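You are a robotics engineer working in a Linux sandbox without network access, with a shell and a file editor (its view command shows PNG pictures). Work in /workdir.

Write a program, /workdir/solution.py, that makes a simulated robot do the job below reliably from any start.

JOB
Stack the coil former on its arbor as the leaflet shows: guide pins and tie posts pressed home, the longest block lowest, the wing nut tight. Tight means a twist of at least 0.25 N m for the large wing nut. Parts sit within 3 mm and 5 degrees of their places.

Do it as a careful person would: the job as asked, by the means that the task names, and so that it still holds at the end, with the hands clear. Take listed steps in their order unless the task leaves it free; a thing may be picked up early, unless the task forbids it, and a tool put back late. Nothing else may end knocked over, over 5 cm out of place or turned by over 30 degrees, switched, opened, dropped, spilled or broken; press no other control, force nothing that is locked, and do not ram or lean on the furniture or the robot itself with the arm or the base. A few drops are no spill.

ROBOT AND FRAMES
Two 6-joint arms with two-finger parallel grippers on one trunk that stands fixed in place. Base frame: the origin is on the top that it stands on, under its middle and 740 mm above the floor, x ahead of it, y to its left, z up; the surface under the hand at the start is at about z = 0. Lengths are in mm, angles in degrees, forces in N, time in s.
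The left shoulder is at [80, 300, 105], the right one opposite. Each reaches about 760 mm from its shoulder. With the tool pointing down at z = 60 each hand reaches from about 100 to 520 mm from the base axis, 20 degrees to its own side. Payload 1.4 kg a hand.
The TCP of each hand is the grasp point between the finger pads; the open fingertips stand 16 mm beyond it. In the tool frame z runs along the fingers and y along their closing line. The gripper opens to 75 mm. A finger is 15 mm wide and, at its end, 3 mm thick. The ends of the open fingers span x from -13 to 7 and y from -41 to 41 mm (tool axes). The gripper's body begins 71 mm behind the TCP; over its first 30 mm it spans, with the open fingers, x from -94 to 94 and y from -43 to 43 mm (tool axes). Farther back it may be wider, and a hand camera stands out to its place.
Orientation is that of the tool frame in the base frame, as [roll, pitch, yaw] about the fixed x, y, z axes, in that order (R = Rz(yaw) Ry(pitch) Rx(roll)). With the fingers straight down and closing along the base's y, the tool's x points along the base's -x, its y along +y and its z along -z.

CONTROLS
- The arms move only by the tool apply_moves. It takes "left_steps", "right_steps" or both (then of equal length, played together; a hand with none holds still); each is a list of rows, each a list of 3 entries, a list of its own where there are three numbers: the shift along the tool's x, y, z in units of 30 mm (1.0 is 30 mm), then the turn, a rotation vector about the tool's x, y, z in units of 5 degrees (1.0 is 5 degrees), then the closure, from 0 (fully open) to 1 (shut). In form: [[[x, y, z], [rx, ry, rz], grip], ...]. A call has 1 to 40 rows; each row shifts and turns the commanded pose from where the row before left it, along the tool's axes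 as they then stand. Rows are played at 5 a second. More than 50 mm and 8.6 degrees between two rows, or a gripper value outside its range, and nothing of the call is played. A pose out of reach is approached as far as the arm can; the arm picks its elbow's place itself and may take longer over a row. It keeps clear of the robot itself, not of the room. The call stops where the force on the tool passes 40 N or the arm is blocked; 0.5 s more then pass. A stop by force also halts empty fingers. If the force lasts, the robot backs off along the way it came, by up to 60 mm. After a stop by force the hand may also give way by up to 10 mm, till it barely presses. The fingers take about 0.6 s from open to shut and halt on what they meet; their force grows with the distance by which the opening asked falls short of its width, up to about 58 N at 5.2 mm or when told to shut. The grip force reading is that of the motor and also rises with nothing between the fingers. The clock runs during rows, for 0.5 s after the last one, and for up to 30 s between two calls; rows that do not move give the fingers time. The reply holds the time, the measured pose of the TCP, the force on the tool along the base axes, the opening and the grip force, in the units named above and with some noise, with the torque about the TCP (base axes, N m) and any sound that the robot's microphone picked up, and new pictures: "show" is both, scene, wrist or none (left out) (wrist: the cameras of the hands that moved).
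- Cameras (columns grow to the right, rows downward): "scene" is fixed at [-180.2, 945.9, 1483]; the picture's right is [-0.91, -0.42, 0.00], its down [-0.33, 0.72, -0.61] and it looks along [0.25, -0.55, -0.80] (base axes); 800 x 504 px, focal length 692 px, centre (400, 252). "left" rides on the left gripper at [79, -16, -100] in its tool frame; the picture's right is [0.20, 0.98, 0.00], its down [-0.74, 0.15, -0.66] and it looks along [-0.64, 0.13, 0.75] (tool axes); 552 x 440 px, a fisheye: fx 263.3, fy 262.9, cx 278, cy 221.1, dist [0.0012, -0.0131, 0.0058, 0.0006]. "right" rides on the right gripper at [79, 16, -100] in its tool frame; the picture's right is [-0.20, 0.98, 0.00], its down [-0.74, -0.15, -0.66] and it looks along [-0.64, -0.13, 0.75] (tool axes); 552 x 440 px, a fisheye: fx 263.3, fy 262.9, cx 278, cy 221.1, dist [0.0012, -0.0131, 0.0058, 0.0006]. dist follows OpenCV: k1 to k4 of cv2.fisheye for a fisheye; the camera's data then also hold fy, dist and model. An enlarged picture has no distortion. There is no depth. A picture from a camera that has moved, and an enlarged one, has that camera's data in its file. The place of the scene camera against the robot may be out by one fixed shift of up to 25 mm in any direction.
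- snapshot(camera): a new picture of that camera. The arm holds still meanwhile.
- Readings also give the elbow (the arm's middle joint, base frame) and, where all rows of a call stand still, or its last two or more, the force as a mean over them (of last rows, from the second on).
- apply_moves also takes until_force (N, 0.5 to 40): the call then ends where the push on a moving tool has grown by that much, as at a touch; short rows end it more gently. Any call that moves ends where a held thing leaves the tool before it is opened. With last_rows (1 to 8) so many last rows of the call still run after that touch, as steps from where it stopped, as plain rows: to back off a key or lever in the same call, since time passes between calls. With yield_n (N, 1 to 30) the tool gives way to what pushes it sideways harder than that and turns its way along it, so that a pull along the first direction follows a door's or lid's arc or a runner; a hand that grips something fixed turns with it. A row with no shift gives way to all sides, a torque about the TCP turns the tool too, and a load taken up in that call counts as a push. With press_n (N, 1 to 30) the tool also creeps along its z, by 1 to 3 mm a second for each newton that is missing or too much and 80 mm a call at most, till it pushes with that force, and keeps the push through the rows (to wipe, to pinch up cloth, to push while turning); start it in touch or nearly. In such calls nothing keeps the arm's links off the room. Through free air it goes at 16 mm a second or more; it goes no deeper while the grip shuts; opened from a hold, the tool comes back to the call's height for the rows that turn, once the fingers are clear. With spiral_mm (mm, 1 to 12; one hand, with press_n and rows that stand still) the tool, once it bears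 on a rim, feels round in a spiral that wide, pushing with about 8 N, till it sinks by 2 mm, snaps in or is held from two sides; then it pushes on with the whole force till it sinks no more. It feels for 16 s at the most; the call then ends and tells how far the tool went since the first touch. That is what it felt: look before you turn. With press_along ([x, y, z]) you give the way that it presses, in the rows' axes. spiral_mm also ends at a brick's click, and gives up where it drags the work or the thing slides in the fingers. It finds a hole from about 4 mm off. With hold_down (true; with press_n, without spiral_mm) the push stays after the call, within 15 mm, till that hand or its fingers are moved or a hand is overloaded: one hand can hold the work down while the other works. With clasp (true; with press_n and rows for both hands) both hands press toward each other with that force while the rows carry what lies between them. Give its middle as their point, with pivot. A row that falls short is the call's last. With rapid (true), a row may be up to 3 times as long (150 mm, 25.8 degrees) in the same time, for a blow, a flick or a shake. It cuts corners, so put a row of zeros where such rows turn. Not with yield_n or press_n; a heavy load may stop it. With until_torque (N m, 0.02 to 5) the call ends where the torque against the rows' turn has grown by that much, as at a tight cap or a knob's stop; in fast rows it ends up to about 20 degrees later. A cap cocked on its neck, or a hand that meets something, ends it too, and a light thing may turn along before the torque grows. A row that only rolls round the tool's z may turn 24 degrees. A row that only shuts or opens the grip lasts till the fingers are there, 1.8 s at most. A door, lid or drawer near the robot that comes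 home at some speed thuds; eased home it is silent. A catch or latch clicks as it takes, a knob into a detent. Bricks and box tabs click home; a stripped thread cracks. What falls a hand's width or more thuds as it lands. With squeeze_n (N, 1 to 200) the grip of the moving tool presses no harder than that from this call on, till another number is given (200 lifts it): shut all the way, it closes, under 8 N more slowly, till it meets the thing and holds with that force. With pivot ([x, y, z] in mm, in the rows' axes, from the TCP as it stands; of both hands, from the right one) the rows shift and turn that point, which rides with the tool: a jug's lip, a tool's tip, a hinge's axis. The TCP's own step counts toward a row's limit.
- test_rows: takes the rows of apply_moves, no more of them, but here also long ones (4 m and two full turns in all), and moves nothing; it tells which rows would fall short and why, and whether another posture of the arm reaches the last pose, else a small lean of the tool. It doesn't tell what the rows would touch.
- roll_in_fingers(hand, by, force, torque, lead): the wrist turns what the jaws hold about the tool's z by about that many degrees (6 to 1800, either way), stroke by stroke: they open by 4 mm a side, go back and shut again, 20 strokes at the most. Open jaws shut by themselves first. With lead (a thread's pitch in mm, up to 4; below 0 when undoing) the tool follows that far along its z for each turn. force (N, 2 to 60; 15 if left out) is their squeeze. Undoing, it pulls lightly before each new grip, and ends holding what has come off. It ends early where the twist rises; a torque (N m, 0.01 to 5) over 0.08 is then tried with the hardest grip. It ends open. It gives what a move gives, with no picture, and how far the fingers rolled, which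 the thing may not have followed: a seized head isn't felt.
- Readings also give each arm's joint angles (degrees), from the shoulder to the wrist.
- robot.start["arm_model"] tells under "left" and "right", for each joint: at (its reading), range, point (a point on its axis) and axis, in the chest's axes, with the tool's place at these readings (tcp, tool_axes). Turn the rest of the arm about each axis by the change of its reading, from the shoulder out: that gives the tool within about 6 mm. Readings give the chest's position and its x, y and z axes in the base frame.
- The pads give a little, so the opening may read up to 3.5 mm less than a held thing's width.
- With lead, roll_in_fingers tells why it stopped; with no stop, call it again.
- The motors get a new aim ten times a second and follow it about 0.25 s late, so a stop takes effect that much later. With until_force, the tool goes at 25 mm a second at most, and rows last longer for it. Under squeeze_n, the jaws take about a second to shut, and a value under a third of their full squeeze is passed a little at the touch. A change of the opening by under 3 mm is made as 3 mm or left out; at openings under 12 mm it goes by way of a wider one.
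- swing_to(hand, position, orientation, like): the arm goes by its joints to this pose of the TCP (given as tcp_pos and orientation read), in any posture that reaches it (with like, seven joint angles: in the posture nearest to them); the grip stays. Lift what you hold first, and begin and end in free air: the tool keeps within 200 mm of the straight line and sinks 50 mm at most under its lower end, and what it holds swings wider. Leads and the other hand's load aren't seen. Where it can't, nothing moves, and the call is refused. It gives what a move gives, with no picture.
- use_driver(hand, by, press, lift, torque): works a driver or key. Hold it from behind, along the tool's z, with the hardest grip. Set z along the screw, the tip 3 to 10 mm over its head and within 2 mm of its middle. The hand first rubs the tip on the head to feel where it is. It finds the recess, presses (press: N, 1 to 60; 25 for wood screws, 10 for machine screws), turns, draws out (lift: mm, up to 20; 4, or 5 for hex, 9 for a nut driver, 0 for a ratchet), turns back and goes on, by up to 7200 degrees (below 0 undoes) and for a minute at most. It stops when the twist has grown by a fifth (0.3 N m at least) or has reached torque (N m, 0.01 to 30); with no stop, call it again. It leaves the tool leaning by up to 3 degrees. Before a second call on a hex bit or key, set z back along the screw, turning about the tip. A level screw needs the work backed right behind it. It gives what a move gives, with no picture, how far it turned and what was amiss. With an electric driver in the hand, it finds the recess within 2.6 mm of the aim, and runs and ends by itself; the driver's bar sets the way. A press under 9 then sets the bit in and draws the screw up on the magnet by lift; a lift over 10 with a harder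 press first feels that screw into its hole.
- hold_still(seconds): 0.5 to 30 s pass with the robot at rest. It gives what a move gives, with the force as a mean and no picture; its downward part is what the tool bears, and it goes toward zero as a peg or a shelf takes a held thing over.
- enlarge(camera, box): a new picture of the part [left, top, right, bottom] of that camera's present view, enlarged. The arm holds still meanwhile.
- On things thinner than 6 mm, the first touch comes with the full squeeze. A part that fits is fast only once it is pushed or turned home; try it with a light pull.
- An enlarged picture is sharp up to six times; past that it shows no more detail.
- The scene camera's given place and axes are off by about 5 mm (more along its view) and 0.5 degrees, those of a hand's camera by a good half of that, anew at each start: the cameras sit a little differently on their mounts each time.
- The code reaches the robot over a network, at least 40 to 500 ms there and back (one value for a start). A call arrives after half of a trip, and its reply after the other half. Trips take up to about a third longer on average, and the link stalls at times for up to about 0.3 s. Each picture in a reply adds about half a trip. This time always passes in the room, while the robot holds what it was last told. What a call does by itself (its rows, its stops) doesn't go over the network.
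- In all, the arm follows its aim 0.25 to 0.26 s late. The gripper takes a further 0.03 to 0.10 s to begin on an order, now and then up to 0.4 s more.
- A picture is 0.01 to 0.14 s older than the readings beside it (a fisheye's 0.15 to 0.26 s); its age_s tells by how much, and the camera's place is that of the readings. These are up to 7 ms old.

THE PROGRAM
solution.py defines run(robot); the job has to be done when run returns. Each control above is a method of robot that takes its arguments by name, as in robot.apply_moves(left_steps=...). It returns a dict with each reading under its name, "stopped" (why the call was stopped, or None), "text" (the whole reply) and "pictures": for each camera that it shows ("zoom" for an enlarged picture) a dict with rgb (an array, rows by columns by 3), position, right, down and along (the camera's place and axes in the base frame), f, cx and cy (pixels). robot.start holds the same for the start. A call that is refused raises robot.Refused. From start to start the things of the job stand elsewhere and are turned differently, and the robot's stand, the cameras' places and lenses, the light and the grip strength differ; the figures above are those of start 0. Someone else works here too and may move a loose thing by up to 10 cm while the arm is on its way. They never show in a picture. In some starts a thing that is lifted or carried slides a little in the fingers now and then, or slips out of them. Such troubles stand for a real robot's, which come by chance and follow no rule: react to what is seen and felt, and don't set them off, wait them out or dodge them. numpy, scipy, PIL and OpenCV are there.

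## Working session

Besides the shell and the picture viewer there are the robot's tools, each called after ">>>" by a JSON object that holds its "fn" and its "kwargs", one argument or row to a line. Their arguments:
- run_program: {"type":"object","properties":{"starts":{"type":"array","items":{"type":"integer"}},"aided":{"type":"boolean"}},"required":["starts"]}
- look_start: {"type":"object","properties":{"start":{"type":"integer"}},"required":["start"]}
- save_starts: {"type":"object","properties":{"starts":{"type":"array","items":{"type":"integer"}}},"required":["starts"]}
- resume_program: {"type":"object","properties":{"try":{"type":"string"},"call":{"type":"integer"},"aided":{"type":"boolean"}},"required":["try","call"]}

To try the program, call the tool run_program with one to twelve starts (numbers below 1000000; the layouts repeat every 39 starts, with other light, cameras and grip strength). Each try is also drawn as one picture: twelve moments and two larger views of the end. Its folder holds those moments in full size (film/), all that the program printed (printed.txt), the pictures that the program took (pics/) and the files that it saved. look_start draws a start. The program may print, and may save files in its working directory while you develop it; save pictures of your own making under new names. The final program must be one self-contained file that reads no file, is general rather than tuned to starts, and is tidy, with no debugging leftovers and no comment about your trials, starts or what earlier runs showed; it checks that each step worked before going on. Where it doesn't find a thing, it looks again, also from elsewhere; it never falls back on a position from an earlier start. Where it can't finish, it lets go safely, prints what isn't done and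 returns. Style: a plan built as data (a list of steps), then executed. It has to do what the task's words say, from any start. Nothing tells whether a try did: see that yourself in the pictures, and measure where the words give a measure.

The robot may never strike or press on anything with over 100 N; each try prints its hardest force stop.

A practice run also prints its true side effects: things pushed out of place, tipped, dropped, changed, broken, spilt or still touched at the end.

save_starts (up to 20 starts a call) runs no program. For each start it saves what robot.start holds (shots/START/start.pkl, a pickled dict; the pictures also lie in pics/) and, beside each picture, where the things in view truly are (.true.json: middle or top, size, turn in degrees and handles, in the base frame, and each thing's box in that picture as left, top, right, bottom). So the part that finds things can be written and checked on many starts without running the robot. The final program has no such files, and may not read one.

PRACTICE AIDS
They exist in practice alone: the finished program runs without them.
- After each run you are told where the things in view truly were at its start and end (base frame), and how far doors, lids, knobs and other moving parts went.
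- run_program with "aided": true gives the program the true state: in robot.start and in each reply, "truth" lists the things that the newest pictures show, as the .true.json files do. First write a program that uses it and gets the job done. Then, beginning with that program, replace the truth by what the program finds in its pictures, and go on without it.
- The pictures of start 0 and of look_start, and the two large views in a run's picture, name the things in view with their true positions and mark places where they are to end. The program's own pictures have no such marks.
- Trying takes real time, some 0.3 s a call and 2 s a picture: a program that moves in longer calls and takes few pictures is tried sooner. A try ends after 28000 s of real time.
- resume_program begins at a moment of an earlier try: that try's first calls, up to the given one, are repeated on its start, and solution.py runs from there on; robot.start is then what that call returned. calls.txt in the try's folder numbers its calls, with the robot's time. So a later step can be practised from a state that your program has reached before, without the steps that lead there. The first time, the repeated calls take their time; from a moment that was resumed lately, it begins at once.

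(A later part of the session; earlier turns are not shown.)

```bash
cd /workdir && cat src/70_world.py src/75_grasps.py
```

```text
# ------------------------------------------------------------------------------------------------------- world

TALLEST, LOWEST_FLIGHT = 120.0, 10.0    # floors for the hands while something is lost, and while nothing is
UNSEEN = Kind("unseen", Shape([box((280, 430), (-260, 260), (110, BASE_TOP + SHAFT)),     # arbor and leaflet
                               box((530, 570), (-450, 450), (110, 260))], step=20, spacing=20))


def steepness(sight):
    return np.degrees(np.arcsin(-sight[..., Z]))


class World:
    """The two hands and all that is known about the table."""

    def __init__(self, robot):
        self.hands = [Hand(robot, "left"), Hand(robot, "right")]
        self.arbor = Thing(ARBOR)
        self.things = [self.arbor, Thing(UNSEEN, np.eye(4))]
        self.things += [Thing(kind) for kind, count in LOOSE.items() for _ in range(count)]
        self.bench = np.array([(-60.0, -420.0), (680.0, 420.0)])
        self.floor = TALLEST            # the hands stay above this
        self.last_seen = None           # where a thing was that has been lost
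        self.setbacks = 0               # in the present step; each of them leads to other grips and viewpoints
        self.calibration = Calibration(self.hands, self.arbor)

    def other(self, hand):
        return self.hands[hand is self.hands[0]]

    def all(self, kind):
        return [thing for thing in self.things if thing.kind is kind]

    def lost(self, kind):
        return [thing for thing in self.all(kind) if thing.pose is None]

    def bodies(self, without=()):
        """All that stands or lies somewhere, as (shape, pose, allowance)."""
        held = [hand.held for hand in self.hands]
        bodies = [(thing.kind.shape, thing.pose, 0.3 if thing.placed or thing is self.arbor else 2.0)
                  for thing in self.things if thing.pose is not None and thing not in (*without, *held)]
        return bodies + ([] if self.arbor.pose is None else [(SOCKET.shape, self.arbor.pose, -0.5)])

    def blockers(self, *without):
        """All that may hide something from a camera."""
        loads = [(hand.held.kind.shape, hand.load, 1.5) for hand in self.hands
                 if hand.held not in (None, *without)]
        return self.bodies(without) + loads + [(gripper(round(hand.opening)), hand.pose, 1.0) for hand in self.hands]

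    def go(self, hand, joints, opening=None):
        """Take a free way to these joint angles, first setting the fingers to the opening if one is given."""
        if opening:
            hand.prepare_grip(opening)
        if abs(joints - hand.joints).max() > 2:
            hand.follow(Space(self, hand).route(joints), CARRY if hand.held else TRAVEL)
            hand.model.offset = np.zeros(3)
        elif hand.grip_is_due:
            hand.play([hand.aim])
        if not hand.anchored:
            hand.anchor()

    def look_at(self, hand, target, distances, cost, blockers=()):
        self.go(hand, Space(self, hand).vantage(np.asarray(target, float), distances, cost, blockers), OPEN)
        return View(hand, hand.picture())

    def closeup(self, hand, point, span):
        """An enlarged view of about so many mm round a point."""
        whole = View(hand, hand.first_picture)
        half = np.clip(span / 2 / norm(point - whole.eye) * whole.picture["f"], 46, 150)
        centre = np.clip(whole.pixels(point), half, np.array(whole.image.shape[1::-1]) - half)
        return View(hand, hand.picture(np.concatenate([centre - half, centre + half]).round().astype(int).tolist()))

    # -- getting to know the arms

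    def sight_fingers(self, view):
        """Learn from the open fingers how the camera sits on its mount."""
        shape = Shape(fingers(view.hand.opening, 2), step=2)
        guesses = [shift(*view.pose[:3, Z] * depth) @ view.tool for depth in range(-8, 9, 2)]
        found = max((fit(shape, view.tool, view.pose, ArmModel.SPREAD[9:15], [view], None, guess=guess)
                     for guess in align(shape, guesses, 6, [view], None)[:3]), key=lambda found: found.support)
        if found.support > 0.3:
            self.calibration.add(view, found, of_arbor=False)

    def sight_arbor(self, view, start, doubt, blockers=()):
        """Fit the arbor in the camera's frame; the camera's place and aim are in doubt by so many degrees."""
        tilts = np.linspace(-doubt, doubt, 5 if doubt > 2 else 3 if doubt > 0.5 else 1) * (doubt > 0.5)
        guesses = [start @ turn(X, a) @ turn(Y, b) @ turn(Z, c) for a in tilts for b in tilts for c in tilts[::2]]
        spread = doubt * np.array([4, 4, 4, 1, 1, 1])
        return max((fit(ARBOR.shape, start, view.pose, spread, [view], blockers, guess=guess)
                    for guess in align(ARBOR.shape, guesses, 2 + 7 * doubt, [view], blockers)[:6]),
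                   key=lambda found: found.support, default=Fit(start, 0.0, 0.0))

    def find_arbor(self, hand):
        for y in (0, 130, -130, 260, -260, 60, -60):
            view = self.look_at(hand, (360, y, 80), (330, 370, 410, 450),
                                lambda joints, sight: abs(steepness(sight) - 48) + 0.1 * norm(joints - REST))
            for rough in search(ARBOR, view, [], self.bench, 5, (20, 20, 15, 4, 4, 6)):
                if rough.support > 0.4:
                    level = shift(*where(rough.pose)[:2], BASE_TOP) @ turn(Z, yaw_of(rough.pose) % 180)
                    found = self.sight_arbor(view, level, 5)
                    if found.support > 0.72 and found.seen > 0.6:
                        self.arbor.pose = level
                        self.calibration.add(view, found)
                        self.calibration.solve(4)
                        return view
        raise Setback("the arbor was not found")

    def calibrate(self, hand, views):
        """Look at the arbor from postures as unlike as can be, and correct the arm's model by what is seen."""
        def cost(joints, sight):
            unlike = cdist(joints * weights, np.array([REST] + [view.joints for view in views]) * weights).min(1)
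            return np.maximum(abs(steepness(sight) - 42) - 17, 0) * 5 - unlike

        weights = np.array([1, 1, 0.8, 0.6, 0.8, 0.4])
        for _ in range(12):
            self.bench = BENCH + where(self.arbor.pose)[:2]
            with contextlib.suppress(Setback):
                self.go(hand, Space(self, hand).vantage(carry(self.arbor.pose, (0, 0, 45)), (230, 280, 330), cost))
            views.append(View(hand, hand.picture()))
            known = sum(of_arbor for _, of_arbor, *_ in self.calibration.sightings[hand])
            found = self.sight_arbor(views[-1], self.arbor.pose, (6, 4, 3, 2, 1.5, 1)[min(known, 5)])
            if found.support > 0.7:
                self.calibration.add(views[-1], found)
                self.sight_fingers(views[-1])
                self.calibration.solve(3)
                if known >= 6:
                    return views
        raise Setback(f"the {hand.name} camera does not make out the arbor")

    def get_ready(self):
        """Calibrate both arms, and find the leaflet, which leans back behind the arbor, and the parts."""
        left, right = self.hands
        for hand in self.hands:
            hand.anchor()
            self.sight_fingers(View(hand, hand.first_picture))
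        self.go(right, REST)
        views = self.calibrate(left, [self.find_arbor(left)])
        self.go(left, REST)
        views += self.calibrate(right, [])
        self.things.remove(self.all(UNSEEN)[0])
        for view in views:
            view.pose = view.hand.model.camera(view.joints)
        starts = [shift(*where(self.arbor.pose)[:2]) @ shift(x, y) @ turn(Y, 30)
                  for x in (170, 190, 210) for y in range(-100, 101, 25)]
        fits = [fit(LEAFLET.shape, start, shift(*where(start)), (20, 20, 1, 0.3, 1, 5), views, self.bodies(),
                    (12, 10, 7, 4, 2)) for start in starts]
        self.things.append(Thing(LEAFLET, max(fits, key=lambda found: found.support).pose))
        self.find_lost()

    # -- finding the loose things

    def locate(self, kind, pose, view, blockers, reaches=(6,)):
        """The fit for a thing that should be near this pose, if the view bears that out."""
        middle = shift(*carry(pose, kind.shape.middle))
        guesses = [middle @ turn(Z, by) @ inverse(middle) @ pose for by in (-5, 0, 5)]
        if kind is NUT:
            guesses += guesses_at(kind, (*where(middle)[:2], bottom(kind, pose)))
        spreads = [LYING] if self.last_seen is None else [LYING, LEANING]
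        found = max((best_fit(kind, view, guesses, reach, spreads, blockers, 6 if kind is NUT else 2) for reach in reaches),
                    key=lambda found: found.support)
        if found.support > 0.55 and found.seen > 0.5 and looks_like(kind, view, found.pose, blockers) > 0.2:
            return found
        return None

    def locate_pin(self, pose, view, blockers, reach=3):
        """Likewise for a pin that stands in its block, where it may lean a little."""
        neck = pose @ shift(z=20)
        guesses = [neck @ turn(X, a) @ turn(Y, b) @ shift(z=-20) for a in (-2.5, 0, 2.5) for b in (-2.5, 0, 2.5)]
        spread = (reach / 2, reach / 2, reach / 3, 2.5, 2.5, 0.01)
        found = max((fit(PIN.shape, pose, neck, spread, [view], blockers, guess=guess)
                     for guess in align(PIN.shape, guesses, reach, [view], blockers)[:4]),
                    key=lambda found: found.support, default=Fit(pose, 0.0, 0.0))
        return found if found.support > 0.55 else None

    def spot(self, kind, view):
        """Give lost things of this kind a place where the view, and a closer one, show them."""
        fallen = self.last_seen is not None
        candidates = search(kind, view, self.blockers(), self.bench, len(self.lost(kind)) + 2)
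        if fallen:
            candidates = itertools.chain(candidates, search_fallen(kind, view, self.blockers(), self.bench, self.last_seen))
        for found in candidates:
            blockers = self.blockers()
            middle = carry(found.pose, kind.shape.middle)
            gap = min(shape.distance(carry(inverse(pose), [middle]))[0] for shape, pose, _ in blockers)
            if (found.support < 0.4 or found.seen < 0.6 or gap < (0.5 if fallen else 3)
                    or looks_like(kind, view, found.pose, blockers) < 0.2):
                continue
            if kind.shape.radius < 30 or found.support < 0.8 or kind in LOOKALIKES or fallen:
                close = self.closeup(view.hand, middle, 200)
                found = self.locate(kind, found.pose, close, blockers)
                if found and kind in LOOKALIKES:
                    rivals = [best_fit(rival, close, guesses_at(rival, middle[:2], yaw_of(found.pose)), 14, [LYING], blockers)
                              for rival in LOOKALIKES if rival is not kind]
                    if found.support < max([0.65] + [rival.support for rival in rivals]):
                        continue
            if found:
                self.lost(kind)[0].pose = found.pose
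                if kind is PLATE and found.pose[Z, 3] > 7 and not fallen:
                    self.things.append(Thing(RIBS, found.pose))
                if not self.lost(kind):
                    return

    def spot_pins(self, view):
        """Give lost pins a place where they stand in their block."""
        block = self.all(PIN_BLOCK)[0].pose
        for x in (-25, 25):
            pose = block @ shift(x, 0, 5)
            taken = any(pin.pose is not None and norm(where(pin.pose) - where(pose)) < 10 for pin in self.all(PIN))
            blockers = self.blockers()
            if self.lost(PIN) and not taken and view.shows(carry(pose, [(0, 0, 40), (0, 0, 108)]), blockers).all():
                found = self.locate_pin(pose, self.closeup(view.hand, carry(pose, (0, 0, 65)), 180), blockers)
                if found:
                    self.lost(PIN)[0].pose = found.pose

    def survey(self, near, radius, steep):
        """Look the table over, down at this angle and outward from a point, until every loose thing has been found."""
        x, y = grid(*(np.arange(low + 30, high - 20, 40) for low, high in self.bench.T))
        cells = np.column_stack([x, y, np.full(len(x), 10)])
        reach = np.min([norm(cells - arm_base(side)) for side in (1, -1)], 0)
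        tall = [body for body in self.bodies() if carry(body[1], body[0].corners)[:, Z].max() > 32]
        room = np.min([shape.distance(carry(inverse(pose), cells + (0, 0, up))) for shape, pose, _ in tall for up in (0, 30)], 0)
        cells = cells[(reach > 90) & (reach < 680) & (cells[:, X] > 20) & (room > 5) & (norm((cells - near)[:, :2]) < radius)]
        unseen = np.ones(len(cells), bool)
        while unseen.any() and any(self.lost(kind) for kind in LOOSE):
            crowd = (cdist(cells, cells[unseen]) < 170).sum(1)
            best = np.argmax(np.where(unseen, np.sqrt(crowd) - norm((cells - near)[:, :2]) / 90, -np.inf))
            hand = self.hands[int(cells[best, Y] < 0)]
            unseen &= norm(cells - cells[best]) > 50
            try:
                self.floor = TALLEST
                self.go(self.other(hand), REST)
                view = self.look_at(hand, cells[best], (260, 300, 340, 380, 420), lambda joints, sight: (
                    abs(steepness(sight) - steep) + 0.1 * norm(joints - hand.joints)), tall)
            except Setback:
                continue
            finally:
                self.floor = LOWEST_FLIGHT
            for kind in LOOSE:
                if kind is PIN and not self.lost(PIN_BLOCK):
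                    self.spot_pins(view)
                if self.lost(kind) and (kind is not PIN or self.last_seen is not None):
                    self.spot(kind, view)
            ring = cells[:, None] + [(40, 0, 0), (-40, 0, 0), (0, 40, 0), (0, -40, 0)]
            clear = view.shows(ring.reshape(-1, 3), []).reshape(-1, 4).all(1)
            unseen &= ~(clear & view.shows(cells, tall) & (unit(view.eye - cells)[:, Z] > 0.65))

    def find_lost(self):
        """Search round where something was last seen, farther with each setback, or else the whole table."""
        for n, steep in enumerate(np.roll((62, 50, 72), -(self.setbacks // 2))):
            if self.last_seen is None:
                self.survey(where(self.arbor.pose), np.inf, steep)
            else:
                self.survey(self.last_seen, 100 if n else 150 * self.setbacks, steep)
            if len(self.lost(PIN)) == LOOSE[PIN] and n < 2:
                self.all(PIN_BLOCK)[0].pose = self.all(POST_BLOCK)[0].pose = None


# ----------------------------------------------------------------------------------------------- choosing grips

ABOVE = 40.0                            # a hand looks at a thing from so far above its grip


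@dataclass
class Step:
    """One part and its seat.  Heights are those of the part's foot above the arbor's base."""
    action: object
    kind: Kind
    x: float                            # along the base
    rim: float                          # where it first meets the arbor
    free: float                         # at or below which it may be let go
    home: float                         # where it ends
    slack: float                        # how much higher it may be seen and still count as there


@dataclass
class Grasp:
    rating: float
    hand: Hand = None
    thing: Thing = None
    grip: np.ndarray = None             # the tool in the thing's frame
    width: float = None                 # between the pads
    opening: float = None               # on the way there


@dataclass
class Placing:
    rating: float
    seat: np.ndarray = None             # the thing's pose at height zero
    low: float = None                   # how far down the hand can take it


def spins(kind):
    return turn(Z, np.arange(0, 360, kind.spin))


def most_upright(tools):
    """Which of these tool poses points down most, with the fingers most level."""
    return np.argmin(tools[:, Z, Z] + 2 * abs(tools[:, Z, Y]))


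def ajar(kind, by):
    return min(kind.width + by, OPEN)


def picking_space(world, hand, thing, without=()):
    """The room for taking a thing up; what it lies on counts as the floor."""
    level = bottom(thing.kind, thing.pose)
    stands = thing.kind.long_axis == Z and thing.pose[Z, Z] > 0.9 or level > 25
    return Space(world, hand, without, REST, 0 if stands else min(level, 0.85 * level))


def plan_placing(space, arbor, step, grip):
    """How a hand with this grip best puts the part on the arbor."""
    seats = arbor @ shift(step.x) @ spins(step.kind)
    opening = ajar(step.kind, 8)
    crosswise = -4 * abs((seats @ grip)[:, :3, Y] @ arbor[:3, Y]) * (step.kind is PIN)
    rating, n = space.best_way(seats @ grip, shift(z=np.linspace(step.free, step.rim + 10, 4)), opening, crosswise)
    if n is None:
        return Placing(rating)
    low = step.free
    for height in np.arange(step.home, step.free, 3)[::-1]:
        joints = space.hand.model.joints(shift(z=height) @ seats[n] @ grip)
        if leeway(joints) < 3 or space.clearance(joints, opening) < 4:
            break
        low = height
    return Placing(rating - 0.3 * (low - step.home), seats[n], low)


def plan_picking(space, thing, grip, rise):
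    """How a hand best takes this grip on a thing that is then to rise by so much."""
    kind = thing.kind
    grips = spins(kind) @ grip
    tools = thing.pose @ grips
    fingers_open = gripper(round(ajar(kind, 14)))
    fits = np.array([fingers_open.distance(carry(inverse(each), kind.shape.cloud)).min() > 1.5 for each in grips])
    level = np.where(fits & (abs(tools[:, Z, Y]) < 0.3), -30 * abs(tools[:, Z, Y]), -np.inf)
    rating, n = space.best_way(tools, shift(z=np.linspace(0, rise, 4)), ajar(kind, 20), level)
    return Grasp(rating) if n is None else Grasp(rating, space.hand, thing, grips[n], kind.width, ajar(kind, 18))


def plan_moving(world, thing):
    """How a lying thing is best lifted just to be moved; for that the fingers may be askew, or come in at a slant."""
    half, skew, roll, lean = grid((0, 180), range(-30, 31, 15), range(-20, 21, 10), range(-45, 61, 15))
    whim = np.random.default_rng(world.setbacks).uniform(0, 3 * world.setbacks, len(half))
    bonus = whim - (abs(skew) + abs(roll)) / 2 - abs(lean) / 10
    best = Grasp(-np.inf)
    for hand in world.hands:
        space = picking_space(world, hand, thing)
        for point, quarter, width in thing.kind.chords:
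            centre = carry(thing.pose, point)
            pinches = {each: (pinch(each, min(4, centre[Z] - space.floor + 0.5)), pinch(each, 2.5)) for each in set(lean)}
            tools = (shift(*centre) @ turn(Z, yaw_of(thing.pose, thing.kind.long_axis) + quarter + half + skew)
                     @ turn(X, roll) @ [pinches[each][int(rolled != 0)] for each, rolled in zip(lean, roll)])
            for opening in np.minimum(width + np.array([18, 26, 10]), OPEN):
                rating, n = space.best_way(tools, shift(z=np.linspace(0, ABOVE, 4)), opening, bonus, best.rating)
                if n is not None:
                    best = Grasp(rating, hand, thing, inverse(thing.pose) @ tools[n], width, opening)
    return best


def plan_regrasp(world, hand, step):
    """A free place on the table where this hand can lay its load, so that it can be taken with a better grip."""
    kind = hand.held.kind
    rests = np.vstack([rest @ (turn(Z, (0, 180)) if kind is NUT else spins(kind)) for rest in kind.rests])
    tilt = resting(kind.shape, rests[most_upright(rests @ inverse(hand.hold))])
    tilt = shift(z=max(-carry(tilt @ inverse(hand.hold), hand.shape.corners)[:, Z].min(), 0)) @ tilt
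    x, y, yaw = grid(np.arange(120, 521, 40), np.arange(-480, 481, 40), np.arange(0, 360, 30))
    spots = shift(x, y) @ turn(Z, yaw) @ tilt
    here = Space(world, hand, others=REST, floor=0)
    outline = here.points[here.points[:, Z] < 60][::3, :2]
    gaps = cdist(where(spots[::12])[:, :2], outline).min(1).repeat(12) - kind.shape.radius
    spots = spots[(gaps > 15) & (y > world.bench[0, Y] + 120)]
    rises = shift(z=np.linspace(0, ABOVE, 3))
    room = leeway(hand.model.joints(rises[:, None] @ spots @ inverse(hand.hold))).min(0)
    bonus = np.where(room > 5, np.minimum(room, 15) - norm(where(spots) - where(world.arbor.pose)) / 100, -np.inf)
    spaces = {taker: Space(world, taker, others=REST, floor=0) for taker in world.hands}
    ends = [(plan_placing(spaces[taker], world.arbor.pose, step, grip).rating, taker, grip)
            for taker in world.hands for grip in kind.grips]
    for rating, taker, grip in sorted(ends, key=lambda end: -end[0]):
        grips = spins(kind) @ grip
        grip = grips[most_upright(tilt @ grips)]
        for _ in range(8 if np.isfinite(rating) else 0):
            rating, n = spaces[taker].best_way(spots @ grip, rises, ajar(kind, 20), bonus)
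            if n is None:
                break
            if here.best_way(spots[[n]] @ inverse(hand.hold), rises, min(hand.opening + 16, OPEN))[1] is not None:
                return spots[n]
            bonus[n] = -np.inf
    raise Setback(f"there is no place to take the {kind.name} anew")
```

```bash
cd /workdir && cat src/80_handling.py
```

```text
# ---------------------------------------------------------------------------------------------------- handling

IN_HAND = (2, 0.7, 2, 1, 4, 1)          # how far a held thing may be from where it was, in the tool frame
POOR = -15.0                            # a grip that rates lower is worth a detour


class Handler(World):
    """Takes parts up and brings them to the arbor."""

    def spare(self, kind):
        """The things of this kind that are known and not yet in place."""
        return [thing for thing in self.all(kind) if thing.pose is not None and not thing.placed]

    def holder(self):
        return next((hand for hand in self.hands if hand.held), None)

    def depth(self, step, pose):
        """How far past the step's rim a part at this pose has gone onto the arbor; zero if it is elsewhere."""
        x, y, z = where(inverse(self.arbor.pose @ shift(step.x)) @ pose)
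        return max(step.rim - z, 0.0) if math.hypot(x, y) < 8 and z > step.home - 8 else 0.0

    @contextlib.contextmanager
    def foreseeing(self, steps):
        """Plan as if these steps were done."""
        parts = [Thing(step.kind, self.arbor.pose @ shift(step.x, 0, step.home), True) for step in steps]
        self.things += parts
        try:
            yield
        finally:
            self.things = [thing for thing in self.things if thing not in parts]

    def choose(self, step):
        """The best grip on a part for this step, of those that also suit the arbor."""
        things = [thing for thing in self.spare(step.kind) if self.depth(step, thing.pose)] or self.spare(step.kind)
        whim = np.random.default_rng(self.setbacks)
        options = []
        for hand in self.hands:
            space = Space(self, hand, things, REST, 0)
            options += [(plan_placing(space, self.arbor.pose, step, grip).rating - norm(where(grip)[:2]) / 3
                         + whim.uniform(0, 3 * self.setbacks), hand, grip) for grip in step.kind.grips]
        spaces = {(hand, thing): picking_space(self, hand, thing, [thing]) for hand in self.hands for thing in things}
        best = Grasp(-np.inf)
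        for rating, hand, grip in sorted(options, key=lambda option: -option[0]):
            for thing in things if rating + 15 > best.rating else ():
                grasp = plan_picking(spaces[hand, thing], thing, grip, max(ABOVE, self.depth(step, thing.pose) + 10))
                grasp.rating += rating - norm(thing.middle - arm_base(hand.side)) / 40
                best = max(best, grasp, key=lambda grasp: grasp.rating)
        return best

    def look_again(self, hand, thing):
        """Bring a loose thing's pose up to date from close by; it is lost if it should show and doesn't."""
        view, blockers = self.closeup(hand, thing.middle, 170), self.blockers(thing)
        if thing.kind is PIN and thing.pose[Z, Z] > 0.9:
            found = self.locate_pin(thing.pose, view, blockers, 9)
        else:
            found = self.locate(thing.kind, thing.pose, view, blockers, (6, 18))
        if not found and view.expect(thing.kind.shape, thing.pose, blockers)[3] < 0.6:
            return
        if not found:
            self.mislay(thing)
            raise Setback(f"the {thing.kind.name} is no longer where it was")
        thing.pose = found.pose

    def mislay(self, thing):
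        """Forget where a thing is; with a pin that stood in its block, also the block and the other pin."""
        block = self.all(PIN_BLOCK)[0]
        self.last_seen = thing.middle
        if thing.kind is PIN and block.pose is not None and norm(where(thing.pose) - where(block.pose)) < 32:
            for each in (block, *self.spare(PIN)):
                each.pose = None
        thing.pose = None

    def seize(self, grasp):
        """Look at the thing from above its grip, go down and shut the fingers on it."""
        hand, thing, kind = grasp.hand, grasp.thing, grasp.thing.kind
        self.go(self.other(hand), REST)
        planned = thing.pose @ grasp.grip
        self.go(hand, hand.model.joints(shift(z=ABOVE) @ planned), grasp.opening)
        self.look_again(hand, thing)
        grips = spins(kind) @ grasp.grip
        grip = grips[np.argmin(abs(thing.pose @ grips - planned)[:, :3, :3].sum((1, 2)))]
        tool = thing.pose @ grip
        if strides(np.array([planned, tool]))[0] > 40 or norm(where(tool) - where(planned)) > 10:
            raise Setback(f"the {kind.name} lies otherwise than it did")
        hand.line(shift(z=20) @ tool, tool, pace=GENTLE)
        if norm(where(hand.pose) - where(tool)) > 1.8:
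            hand.line(tool)
        hand.grip(0)
        if not grasp.width - 4.5 < hand.opening < (grasp.width + grasp.opening) / 2:
            hand.prepare_grip(grasp.opening)
            hand.line(shift(z=ABOVE) @ tool)
            raise Setback(f"the fingers did not close well on the {kind.name}")
        hand.held, hand.hold, hand.snapped = thing, inverse(grip), False
        return hand

    def slide(self, hand, start, rise):
        """Move the load straight up or down from a pose, in stages so that the arm is not wound up if it catches;
        returns whether it got there."""
        for stage in np.linspace(0, rise, math.ceil(abs(rise) / 22) + 1)[1:]:
            tool = shift(z=stage) @ start @ inverse(hand.hold)
            for _ in range(3):
                hand.line(tool, pace=GENTLE, free=False, rest=0)
                self.check_grip(hand)
                if (tool - hand.pose)[Z, 3] * np.sign(rise) < 7:
                    break
                hand.relax()
                hand.line(shift(z=-28 * np.sign(rise)) @ tool, pace=GENTLE, free=False, rest=0)
            else:
                return False
        return True

    def lift(self, hand, step):
        """Raise the load off the table, or off the arbor, and see how it sits in the fingers."""
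        depth = self.depth(step, hand.load)
        if depth and not self.slide(hand, hand.load, depth + 10):
            self.let_go(hand)
            raise Setback(f"the {step.kind.name} sticks on the arbor")
        if bottom(step.kind, hand.load) < 35:
            hand.line(shift(z=ABOVE) @ hand.pose)
        self.sight_load(hand)

    def check_grip(self, hand):
        if hand.has_dropped:
            raise Setback(f"the {hand.held.kind.name} slipped out of the fingers")

    def true_view(self, hand, point, span, frame):
        """An enlarged view whose pose is corrected by the arbor: roughly with all that is on it, then with what is firm."""
        view, arbor = self.closeup(hand, point, span), self.arbor.pose
        placed = [thing for thing in self.things if thing.placed and thing.kind is not NUT]
        slack = 3.0
        view.doubt = np.diag(np.repeat((slack, 0.4), 3) ** 2)
        for parts, tilt in ((placed, 0.01), ([part for part in placed if part.kind in (PIN, POST)], 0.4)):
            shape = assembled(*((part.kind, *where(inverse(arbor) @ part.pose)[::2].round()) for part in parts))
            blockers, spread = self.blockers(self.arbor, *parts), np.repeat((slack, tilt), 3)
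            for guess in align(shape, [arbor], 2.7 * slack, [view], blockers):
                found = fit(shape, arbor, frame, spread, [view], blockers, guess=guess)
                if found.support > 0.4:
                    correction, slack = arbor @ inverse(found.pose), 0.8
                    view.pose = correction @ view.pose
                    view.doubt = inverse(found.rows.T @ found.rows + np.diag(1 / spread ** 2)) + 0.3 ** 2 * np.eye(6)
                    hand.model.offset = hand.model.offset + where(correction @ frame - frame)
        return view

    def sight_load(self, hand, watched=False):
        """See how the thing sits in the fingers; with the other hand watching, against the arbor."""
        self.check_grip(hand)
        kind = hand.held.kind
        middle = carry(hand.load, kind.shape.middle)
        views = ([self.true_view(each, middle, 150, hand.pose) for each in self.hands] if watched
                 else [self.closeup(hand, middle, 150)])
        fits = []
        for slack, enough in ((1, 0.6), (3, 0.4)):
            tilts = np.arange(-4 * slack, 4 * slack + 1) * 70 / kind.shape.radius
            rolls = np.arange(1 - slack, slack) * 10 if kind is NUT else (0,)
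            depths = (0,) if watched or kind is NUT else np.arange(1 - slack, slack, 2) * 3
            guesses = [shift(*views[0].pose[:3, Z] * depth) @ hand.pose @ turn(Y, tilt) @ hand.hold @ turn(Z, roll)
                       for tilt in tilts[abs(tilts) < 12 * slack] for roll in rolls for depth in depths]
            spread = np.multiply(IN_HAND, [slack, 1, slack, len(rolls), slack, len(rolls)])
            fits.append(join(kind.shape, hand.load, hand.pose, spread, views, guesses, 3 * slack, self.blockers(hand.held)))
            found = max(fits, key=lambda found: found.support)
            if found.support > enough:
                hand.hold = inverse(hand.pose) @ found.pose
                return
        raise Setback(f"the {kind.name} does not show well in the fingers")

    def withdraw(self, hand, distance=55.0):
        """Take the open fingers away from what they are round: upward or backward, whichever has more room."""
        space, ways = Space(self, hand, floor=0), []
        for share in np.linspace(0, 1, 5):
            way = unit((1 - share) * np.array([0, 0, 1.0]) - share * hand.pose[:3, Z])
            path = hand.model.joints(shift(*np.outer(way, np.linspace(0, distance, 8)[1:])) @ hand.pose)
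            path = path[np.minimum.accumulate(leeway(path)) > 1]
            gaps = np.array([space.clearance(joints, hand.opening) for joints in path])
            ways.append((np.where(gaps < 2, 20 * (gaps - 2), 5 + gaps.clip(max=10)).sum(), path))
        hand.follow([hand.joints, *max(ways, key=lambda way: way[0])[1]], SLOW)

    def let_go(self, hand):
        thing = hand.held
        thing.pose, hand.held = hand.load, None
        hand.prepare_grip(min(hand.opening + 14, OPEN))
        return thing

    def put_down(self, hand, pose):
        thing, tool = hand.held, pose @ inverse(hand.hold)
        self.go(self.other(hand), REST)
        self.go(hand, hand.model.joints(shift(z=ABOVE) @ tool))
        self.check_grip(hand)
        hand.line(shift(z=-2) @ tool, pace=GENTLE, free=False)
        self.let_go(hand).pose = pose
        hand.line(shift(z=ABOVE) @ tool)
        self.look_again(hand, thing)

    def move_out(self, grasp, step, earlier=()):
        """Lay a part where it can be gripped well for its step, also once the earlier steps are done."""
        if grasp.hand is None:
            raise Setback(f"no {step.kind.name} lies where it can be gripped")
        hand = self.seize(grasp)
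        hand.line(shift(z=ABOVE) @ hand.pose)
        self.check_grip(hand)
        with self.foreseeing(earlier):
            pose = plan_regrasp(self, hand, step)
        self.put_down(hand, pose)

    def move_in_time(self, step, earlier):
        """Move the step's parts away from the arbor if the earlier steps would leave little room to grip them."""
        if self.holder():
            self.put_down(self.holder(), plan_regrasp(self, self.holder(), step))
        for thing in self.spare(step.kind):
            if norm(thing.middle - where(self.arbor.pose)) < 220:
                with self.foreseeing(earlier):
                    later = plan_moving(self, thing).rating
                now = plan_moving(self, thing) if later < 3 else Grasp(later)
                if now.rating > later + 2:
                    self.move_out(now, step, earlier)

    def fetch(self, step):
        """Get the step's part into a hand that can seat it; returns the hand and how."""
        for _ in range(4):
            hand = self.holder()
            if hand is None:
                grasp = self.choose(step)
                if grasp.rating < POOR:
                    rough = max((plan_moving(self, thing) for thing in self.spare(step.kind) if thing.middle[Z] < 40),
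                                key=lambda grasp: grasp.rating, default=Grasp(-np.inf))
                    if grasp.hand is None or rough.rating > grasp.rating + 25:
                        self.move_out(rough, step)
                        continue
                hand = self.seize(grasp)
            self.lift(hand, step)
            placing = plan_placing(Space(self, hand, (), REST, 0), self.arbor.pose, step, inverse(hand.hold))
            if placing.seat is not None:
                return hand, placing
            self.put_down(hand, plan_regrasp(self, hand, step))
        raise Setback(f"the {step.kind.name} was not got into a good grip")

    def watch(self, hand, target, postures):
        """Put the other hand's camera where it sees the target from another side than this hand's does.

        This hand is going to take the postures, the first of them while it is watched.
        """
        watcher = self.other(hand)
        tool = hand.model.tool(postures[0])
        own = np.cross(tool[:3, Y], (0, 0, 1))
        blockers = self.bodies() + [(hand.shape, shift(z=rise) @ tool, 4) for rise in (-10, 0, 15)]
        space = Space(self, watcher, others=[hand.joints, *postures])
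        steep = (30, 48, 14)[self.setbacks % 3]
        self.go(watcher, space.vantage(target, (180, 215, 250, 300), lambda joints, sight: (
            abs(steepness(sight) - steep) + 50 * abs(sight @ own) + 0.05 * norm(joints - watcher.joints)), blockers), OPEN)
```

```bash
cd /workdir && cat src/85_steps.py src/90_plan.py; cat tmp/cut.py; cat dev/build.sh; cat dev/harness.py
```

```text
# -------------------------------------------------------------------------------------------- seating the parts

HOLE_DEPTH = 10.0
PIN_TOPS = 108 - HOLE_DEPTH
THREAD = 99.0                           # the height at which the thread takes the nut
TIGHT = 0.55                            # N m: well over what is asked, as the arm's friction is in the reading
PITCH = 1.5
ROUND_WINGS = 66.0                      # the opening with which the fingers pass round the nut


def height(hand, seat):
    """How far the hand's load is above its seat."""
    return (inverse(seat) @ hand.load)[Z, 3]


def is_past(hand, seat, level):
    """Whether the load is in line with its seat, and below this level."""
    return height(hand, seat) < level and norm(where(inverse(seat) @ hand.load)[:2]) < 1.3


def holding_at(hand, seat, heights):
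    """The tool's poses that have the load so far above its seat."""
    return shift(z=heights) @ seat @ inverse(hand.hold)


def dip(hand, seat, rim, depth, sway):
    """Lift the load clear of a rim and lower it so far past it.  The wrist sways first, which frees sticking joints."""
    tools = holding_at(hand, seat, rim + np.array([10, 3, -depth]))
    axis = joint_axes(links(hand.joints, hand.side), hand.side)[4] @ tools[0, :3, :3]
    hand.line(tools[0] @ twist([0, 0, 0, *sway * axis]), *tools[1:], pace=GENTLE, free=False, rest=1)


def rub(hand, seat, radius):
    """Slide the load round in a narrowing spiral under a light push, so that it drops past what it has caught on."""
    share, level = np.linspace(0, 1, 57), height(hand, seat)
    reach, angle = radius * np.minimum(7 * share, 1.1 * (1 - share)), 7 * math.pi * share
    tools = shift(reach * np.cos(angle), reach * np.sin(angle)) @ holding_at(hand, seat, level - 1)
    strain = deflection(hand.joints, hand.side, (0, 0, -3), carry(seat, (0, 0, level)))
    hand.follow(hand.model.joints(tools), radius / 2.5, free=False, strain=strain, rest=0)
    hand.push(holding_at(hand, seat, height(hand, seat)), (0, 0, 0), where(seat))


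def about(frame, angles, rise=0.0):
    """Motions round and along the z axis of a frame."""
    return frame @ shift(z=rise) @ turn(Z, angles) @ inverse(frame)


class Builder(Handler):
    """Seats the parts on the arbor."""

    def present(self, step):
        """Fetch the step's part and hold it over its seat, in sight of both cameras."""
        hand, placing = self.fetch(step)
        seat = placing.seat
        above = hand.model.joints(holding_at(hand, seat, step.rim + np.array([25, 18, 10])))
        self.go(self.other(hand), REST)
        self.go(hand, above[np.argmax(np.minimum(leeway(above), 3))])
        self.check_grip(hand)
        way_down = hand.model.joints(holding_at(hand, seat, np.linspace(step.rim, placing.low, 4)))
        self.watch(hand, carry(seat, (0, 0, step.rim + 5)), way_down)
        self.sight_load(hand, watched=True)
        return hand, placing

    def enter_hole(self, hand, seat):
        """Lower a pin or a post into the mouth of its hole; where it catches, rub it in, or lift it and aim anew."""
        for attempt in range(6):
            dip(hand, seat, 0, 5, 3 * (-1) ** attempt)
            self.sight_load(hand, watched=True)
            if attempt % 2 and not is_past(hand, seat, -1.5):
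                rub(hand, seat, 3)
                self.sight_load(hand, watched=True)
            if hand.snapped or is_past(hand, seat, -1.5):
                return
        raise Setback(f"the {hand.held.kind.name} does not go into its hole")

    def pass_rim(self, hand, seat, rim):
        """Lower the load over the end of the shaft or of the pins; where it catches, lift it and aim anew."""
        whim = np.random.default_rng(self.setbacks)
        for attempt in range(10):
            dip(hand, seat @ shift(*whim.normal(0, 0.1 * attempt, 2)), rim, 11, 3 * (-1) ** attempt * (rim == SHAFT))
            self.check_grip(hand)
            if height(hand, seat) > rim - 6 and attempt % 4 == 3:
                rub(hand, seat, 3)
            if height(hand, seat) < rim - 6:
                return
            if attempt % 2 == 0:
                dip(hand, seat, rim, -2.5, 0)
                self.sight_load(hand, watched=True)
        raise Setback(f"the {hand.held.kind.name} does not go on")

    def sight_seated(self, thing, seat, heights, hands, enough=0.4):
        """See how high, and how far turned, a part sits on the arbor; returns the height."""
        kind, shape = thing.kind, thing.kind.shape
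        target = carry(seat, shape.middle + (0, 0, np.mean(heights)))
        views = [self.true_view(hand, target, 130 + np.ptp(heights), shift(*target)) for hand in hands]
        guesses = []
        for level in heights:
            turns_freely = kind is NUT or abs(level - PIN_TOPS) < 2
            guesses += [shift(z=level) @ seat @ turn(Z, by)
                        for by in (np.arange(-90, 90, 250 / shape.radius) if turns_freely else (0,))]
        found = join(shape, shift(z=np.mean(heights)) @ seat, shift(*target), (0.7, 0.7, 5 + np.ptp(heights), 2, 2, 200),
                     views, guesses, 2, self.blockers(thing))
        if found.support < enough:
            raise Setback(f"the {kind.name} does not show on the arbor")
        thing.pose = found.pose
        return (inverse(seat) @ found.pose)[Z, 3]

    def is_home(self, thing, seat, step, start, enough=0.4):
        """Whether a part that was let go at the height start now sits where it should."""
        heights = np.arange(step.home - 2, max(start, step.home) + 3, 2.5)
        thing.placed = self.sight_seated(thing, seat, heights, self.hands, enough) < step.home + step.slack
        if thing.placed and thing.kind is not NUT:
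            thing.pose = shift(z=step.home) @ seat
        return thing.placed

    def leave(self, hand, step, seat):
        """Let the load go; unless it has snapped home, see that it has sunk to its place."""
        thing, start = hand.held, height(hand, seat)
        self.let_go(hand).pose = shift(z=step.home) @ seat
        thing.placed = hand.snapped
        self.withdraw(hand)
        if not thing.placed and not self.is_home(thing, seat, step, start):
            raise Setback(f"the {step.kind.name} sits too high")

    def press_in(self, step):
        """Set a pin or a post in its hole, and press harder and harder till it is heard to snap home."""
        hand = self.holder()
        if not hand and any(self.depth(step, thing.pose) > 1 for thing in self.spare(step.kind)):
            hand = self.seize(self.choose(step))
        elif not (hand and hand.snapped):
            hand, placing = self.present(step)
            self.enter_hole(hand, placing.seat)
        seat = shift(*carry(self.arbor.pose, (step.x, 0, 0))) @ turn(Z, yaw_of(hand.load))
        pressed = holding_at(hand, seat, step.home)
        for force in (9, 18, 26, 34):
            if not hand.snapped:
                hand.push(pressed, (0, 0, -force), where(seat))
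        hand.push(pressed, (0, 0, 0), where(seat))
        if not hand.snapped:
            raise Setback(f"the {step.kind.name} does not snap in")
        self.leave(hand, step, seat)

    def stack(self, step):
        """Thread a part over the shaft, and over the guide pins if it goes so low, and lower it to its place."""
        hand, placing = self.present(step)
        for rim in (SHAFT, PIN_TOPS):
            if rim > step.home:
                self.pass_rim(hand, placing.seat, rim)
        level = height(hand, placing.seat)
        if level > placing.low + 3:
            self.slide(hand, shift(z=level) @ placing.seat, placing.low + 1 - level)
        self.leave(hand, step, placing.seat)

    def inspect_seat(self, thing, step):
        """Look from two sides whether a part is on the step's seat; it is lost if it doesn't show there."""
        seat = self.arbor.pose @ shift(step.x)
        target = carry(seat, (0, 0, step.home + 2 * step.kind.shape.middle[Z] + 2))
        thing.pose, self.last_seen = None, target
        for hand in self.hands:
            self.go(hand, REST)
        for hand in self.hands:
            with contextlib.suppress(Setback):
                self.go(hand, Space(self, hand).vantage(target, (220, 260, 300), lambda joints, sight: (
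                    abs(steepness(sight) - 25 - 5 * self.setbacks) + 0.05 * norm(joints - REST)), self.bodies()), OPEN)
        with contextlib.suppress(Setback):
            self.is_home(thing, seat, step, step.rim, enough=0.5)

    def free(self, hand):
        """Get an empty hand away from whatever it is round or next to."""
        if hand.closure == 1:
            hand.prepare_grip(min(hand.opening + 14, OPEN))
        if Space(self, hand, floor=0).clearance(hand.joints, hand.opening) < 8:
            self.withdraw(hand)

    def recover(self, step):
        """After a setback: ease the arms, get the empty hands clear, and find out where the step's parts are."""
        for hand in self.hands:
            hand.relax()
            if hand.has_dropped:
                self.mislay(self.let_go(hand))
            if not hand.held:
                self.free(hand)
        hand = self.holder()
        if hand:
            if self.setbacks % (6 if step.kind is PIN else 3) == 0 and not self.depth(step, hand.load):
                self.put_down(hand, plan_regrasp(self, hand, step))
            return
        doubtful = [thing for thing in self.spare(step.kind) if self.depth(step, thing.pose)]
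        if self.last_seen is not None and norm((self.last_seen - carry(self.arbor.pose, (step.x, 0, 0)))[:2]) < 30:
            doubtful += self.lost(step.kind)
        if doubtful:
            self.inspect_seat(doubtful[0], step)
        if self.lost(step.kind):
            self.find_lost()

    def plan_turning(self, nut, step):
        """The hand that turns the nut, and its pose at the end of a stroke for a nut at height zero."""
        axis = self.arbor.pose
        headings, leans = grid(np.arange(0, 360, 10), np.arange(10, 56, 5))
        tools = np.array([shift(*where(axis)) @ shift(z=20) @ turn(Z, heading) @ pinch(lean, 5)
                          for heading, lean in zip(headings, leans)])
        moves = about(axis, *grid([-20, 20, 60, 100], [step.home, THREAD + 3, THREAD + 25]))
        (rating, n), hand = max(((Space(self, hand, [nut], REST, 0).best_way(tools, moves, ROUND_WINGS, -abs(leans - 20) / 2), hand)
                                 for hand in self.hands), key=lambda option: option[0][0])
        if n is None:
            raise Setback("no hand has room to turn the nut")
        return hand, tools[n], headings[n]

    def screw_down(self, step):
        """Turn the nut tight in strokes of a quarter turn, gripping its neck and its wings' tips by turns."""
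        nut, axis = self.all(NUT)[0], self.arbor.pose
        hand, tool, heading = self.plan_turning(nut, step)
        level, stalls = min((inverse(axis) @ nut.pose)[Z, 3], THREAD), 0
        sweep = lambda start, end: hand.model.joints(about(axis, np.linspace(start, end, 10)[1:], level) @ tool)
        self.go(self.other(hand), REST)
        self.go(hand, hand.model.joints(about(axis, 90, level + 25) @ tool), ROUND_WINGS)
        hand.line(about(axis, 90, level) @ tool)
        for count in range(36):
            start, briskly = 90, level > step.home + 0.9 and not stalls
            if count % 3 == 0 or not briskly:
                change = self.sight_seated(nut, axis, level + np.array([-2, 0, 2]), [hand]) - level
                level += change * (0.3 if abs(change) < 2 else 0.8)
                start = (yaw_of(nut.pose) - heading - 10) % 90 + 10
            if abs(start - 90) > 6:
                hand.follow(sweep(90, start), rest=0)
            hand.prepare_grip(0)
            try:
                hand.follow(sweep(start, 0), 90 if briskly else 14, free=False, rest=0, rapid=briskly, until_torque=0.3)
                end, stalled = 0, abs(hand.torque[Z]) > 0.3
            except Setback:
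                end, stalled = yaw_of(hand.pose @ inverse(tool)), True
            level -= PITCH * (start - end) / 360
            enough = TIGHT - 0.05 * stalls
            while stalled and end > -17 and abs(hand.torque[Z]) < enough:
                hand.follow(sweep(end, end - 3)[-1:], free=False, rest=0)
                end -= 3
            tight = abs(hand.torque[Z]) >= enough and level < step.home + step.slack
            hand.prepare_grip(ROUND_WINGS)
            if tight:
                return self.withdraw(hand)
            stalls += abs(hand.torque[Z]) > 0.3
            if stalls > 4:
                break
            hand.follow(sweep(end, 90), 115, free=False, rest=0, rapid=True)
        raise Setback("the nut does not get tight on the stack")

    def retire(self, step):
        """Lay down whatever is still held for this step, and take both hands clear."""
        with contextlib.suppress(Setback):
            if self.holder() and not self.depth(step, self.holder().load):
                self.put_down(self.holder(), plan_regrasp(self, self.holder(), step))
        for hand in self.hands:
            with contextlib.suppress(Setback):
                if hand.held:
                    self.let_go(hand)
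                self.free(hand)
                self.go(hand, REST)
# -------------------------------------------------------------------------------------------------------- plan

ATTEMPTS = 9                            # at one step


def pressed(kind, x):
    return Step(Builder.press_in, kind, x, rim=0, free=-HOLE_DEPTH, home=-HOLE_DEPTH, slack=-math.inf)


def stacked(kind, home):
    return Step(Builder.stack, kind, 0, rim=SHAFT, free=max(home, 70), home=home, slack=2.5)


ASSEMBLY = [
    pressed(PIN, -20), pressed(PIN, 20),
    stacked(PLATE, 0), stacked(RED, 5),
    stacked(PLATE, 17), stacked(YELLOW, 22),
    stacked(PLATE, 34), stacked(GREEN, 39),
    stacked(PLATE, 51), stacked(BLUE, 56),
    stacked(PLATE, 68), stacked(WHITE, 73),
    stacked(PLATE, 85),
    pressed(POST, -70), pressed(POST, 70),
    Step(Builder.stack, NUT, 0, rim=SHAFT, free=109, home=THREAD, slack=8),
    Step(Builder.screw_down, NUT, 0, rim=THREAD, free=90, home=90, slack=2.5),
]
CLEARING = [replace(step, action=functools.partial(Builder.move_in_time, earlier=ASSEMBLY[2:n]))
            for n, step in enumerate(ASSEMBLY[:-1]) if step.kind not in (PIN, PLATE)]
PLAN = ASSEMBLY[:2] + CLEARING + ASSEMBLY[2:]


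def carry_out(builder, step):
    """Do one step, trying again in other ways after a setback."""
    placed = lambda: sum(thing.placed for thing in builder.things)
    before = placed()
    for builder.setbacks in range(ATTEMPTS):
        try:
            if builder.setbacks:
                builder.recover(step)
            if placed() == before:
                step.action(builder, step)
            return
        except Setback as setback:
            print(f"Setback: {setback}.")
    raise Setback(f"the {step.kind.name} was given up")


def run(robot):
    builder, todo = Builder(robot), list(PLAN)
    try:
        builder.get_ready()
        while todo:
            carry_out(builder, todo[0])
            todo.pop(0)
        print("The coil former is stacked and its nut is tight.")
    except Setback as setback:
        left = [f"{step.action.__name__} {step.kind.name}" for step in ASSEMBLY if any(step is each for each in todo)]
        print(f"Stopped: {setback}. Not done: {', '.join(left)}.")
    builder.retire((todo or PLAN)[0])

WALL_LIMIT=3000
PLAN=ASSEMBLY[:2]+CLEARING+ASSEMBLY[2:5]+ASSEMBLY[13:]
_co2=carry_out
def carry_out(b,st):
    if st is ASSEMBLY[13]:
        b.things+=[Thing(s.kind,b.arbor.pose@shift(s.x,0,s.home),True) for s in ASSEMBLY[5:13]]
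    if st is ASSEMBLY[16]:
        mark(b,'16');b.setbacks=0
        try: st.action(b,st)
        except Setback as e: print('ended',e)
        return
    _co2(b,st)
#!/bin/bash
# build.sh [extra dev files...]  -> solution.py with the harness ; build.sh final -> clean
cd /workdir
if [ "$1" = final ]; then cat src/[0-9]*.py > solution.py; else cat src/[0-9]*.py "$@" dev/harness.py > solution.py; fi
python3 -m py_compile solution.py && wc -l solution.py

# ---- dev harness (not part of the final program)
import pickle, time, traceback, builtins, os
np.set_printoptions(precision=2, suppress=True, linewidth=200)
WALL_LIMIT = globals().get('WALL_LIMIT', 1500)
class TimeUp(BaseException): pass
class Recorder:
    def __init__(s, robot):
        s._r = robot; s.Refused = robot.Refused; s.start = robot.start; s.log = [('start', {}, s.slim(robot.start))]; s.t = robot.start['t']; s.t0 = time.time()
    def slim(s, r):
        r = dict(r); r['pictures'] = {k: {a: b for a, b in p.items() if a != 'rgb'} for k, p in (r.get('pictures') or {}).items()}
        r['wall'] = time.time()
        return r
    def __getattr__(s, name):
        def call(**k):
            if time.time() - s.t0 > WALL_LIMIT or os.path.exists('/workdir/tmp/STOP'): raise TimeUp()
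            try: r = getattr(s._r, name)(**k)
            except s.Refused as e:
                s.log.append((name, k, 'REFUSED ' + str(e))); print('REFUSED', name, e); raise
            s.log.append((name, k, s.slim(r))); s.t = r.get('t', s.t)
            if r.get('stopped'): print('STOPPED', r['stopped'][:90])
            if r.get('heard'): print('HEARD', r['heard'])
            if len(s.log) % 50 == 0: pickle.dump(s.log, open('log.pkl', 'wb'))
            return r
        return call
NOTES = []
def print(*a):
    NOTES.append('%d %.0fs ' % (len(REC.log) - 1, REC.t) + ' '.join(str(x) for x in a))
    with open('notes.txt', 'a') as f: f.write(NOTES[-1] + '\n')
_run = run
def run(robot):
    global REC
    REC = Recorder(robot); t0 = time.time(); c0 = time.process_time()
    try: _run(REC)
    except TimeUp: print('TIME UP')
    except Exception: print(traceback.format_exc()); builtins.print('CRASH')
    finally:
        pickle.dump(REC.log, open('log.pkl', 'wb'))
        builtins.print(NOTES[-1][:160] if NOTES else '', '| setbacks', sum('Setback' in n for n in NOTES), '| wall', round(time.time() - t0), 'cpu', round(time.process_time() - c0))
```

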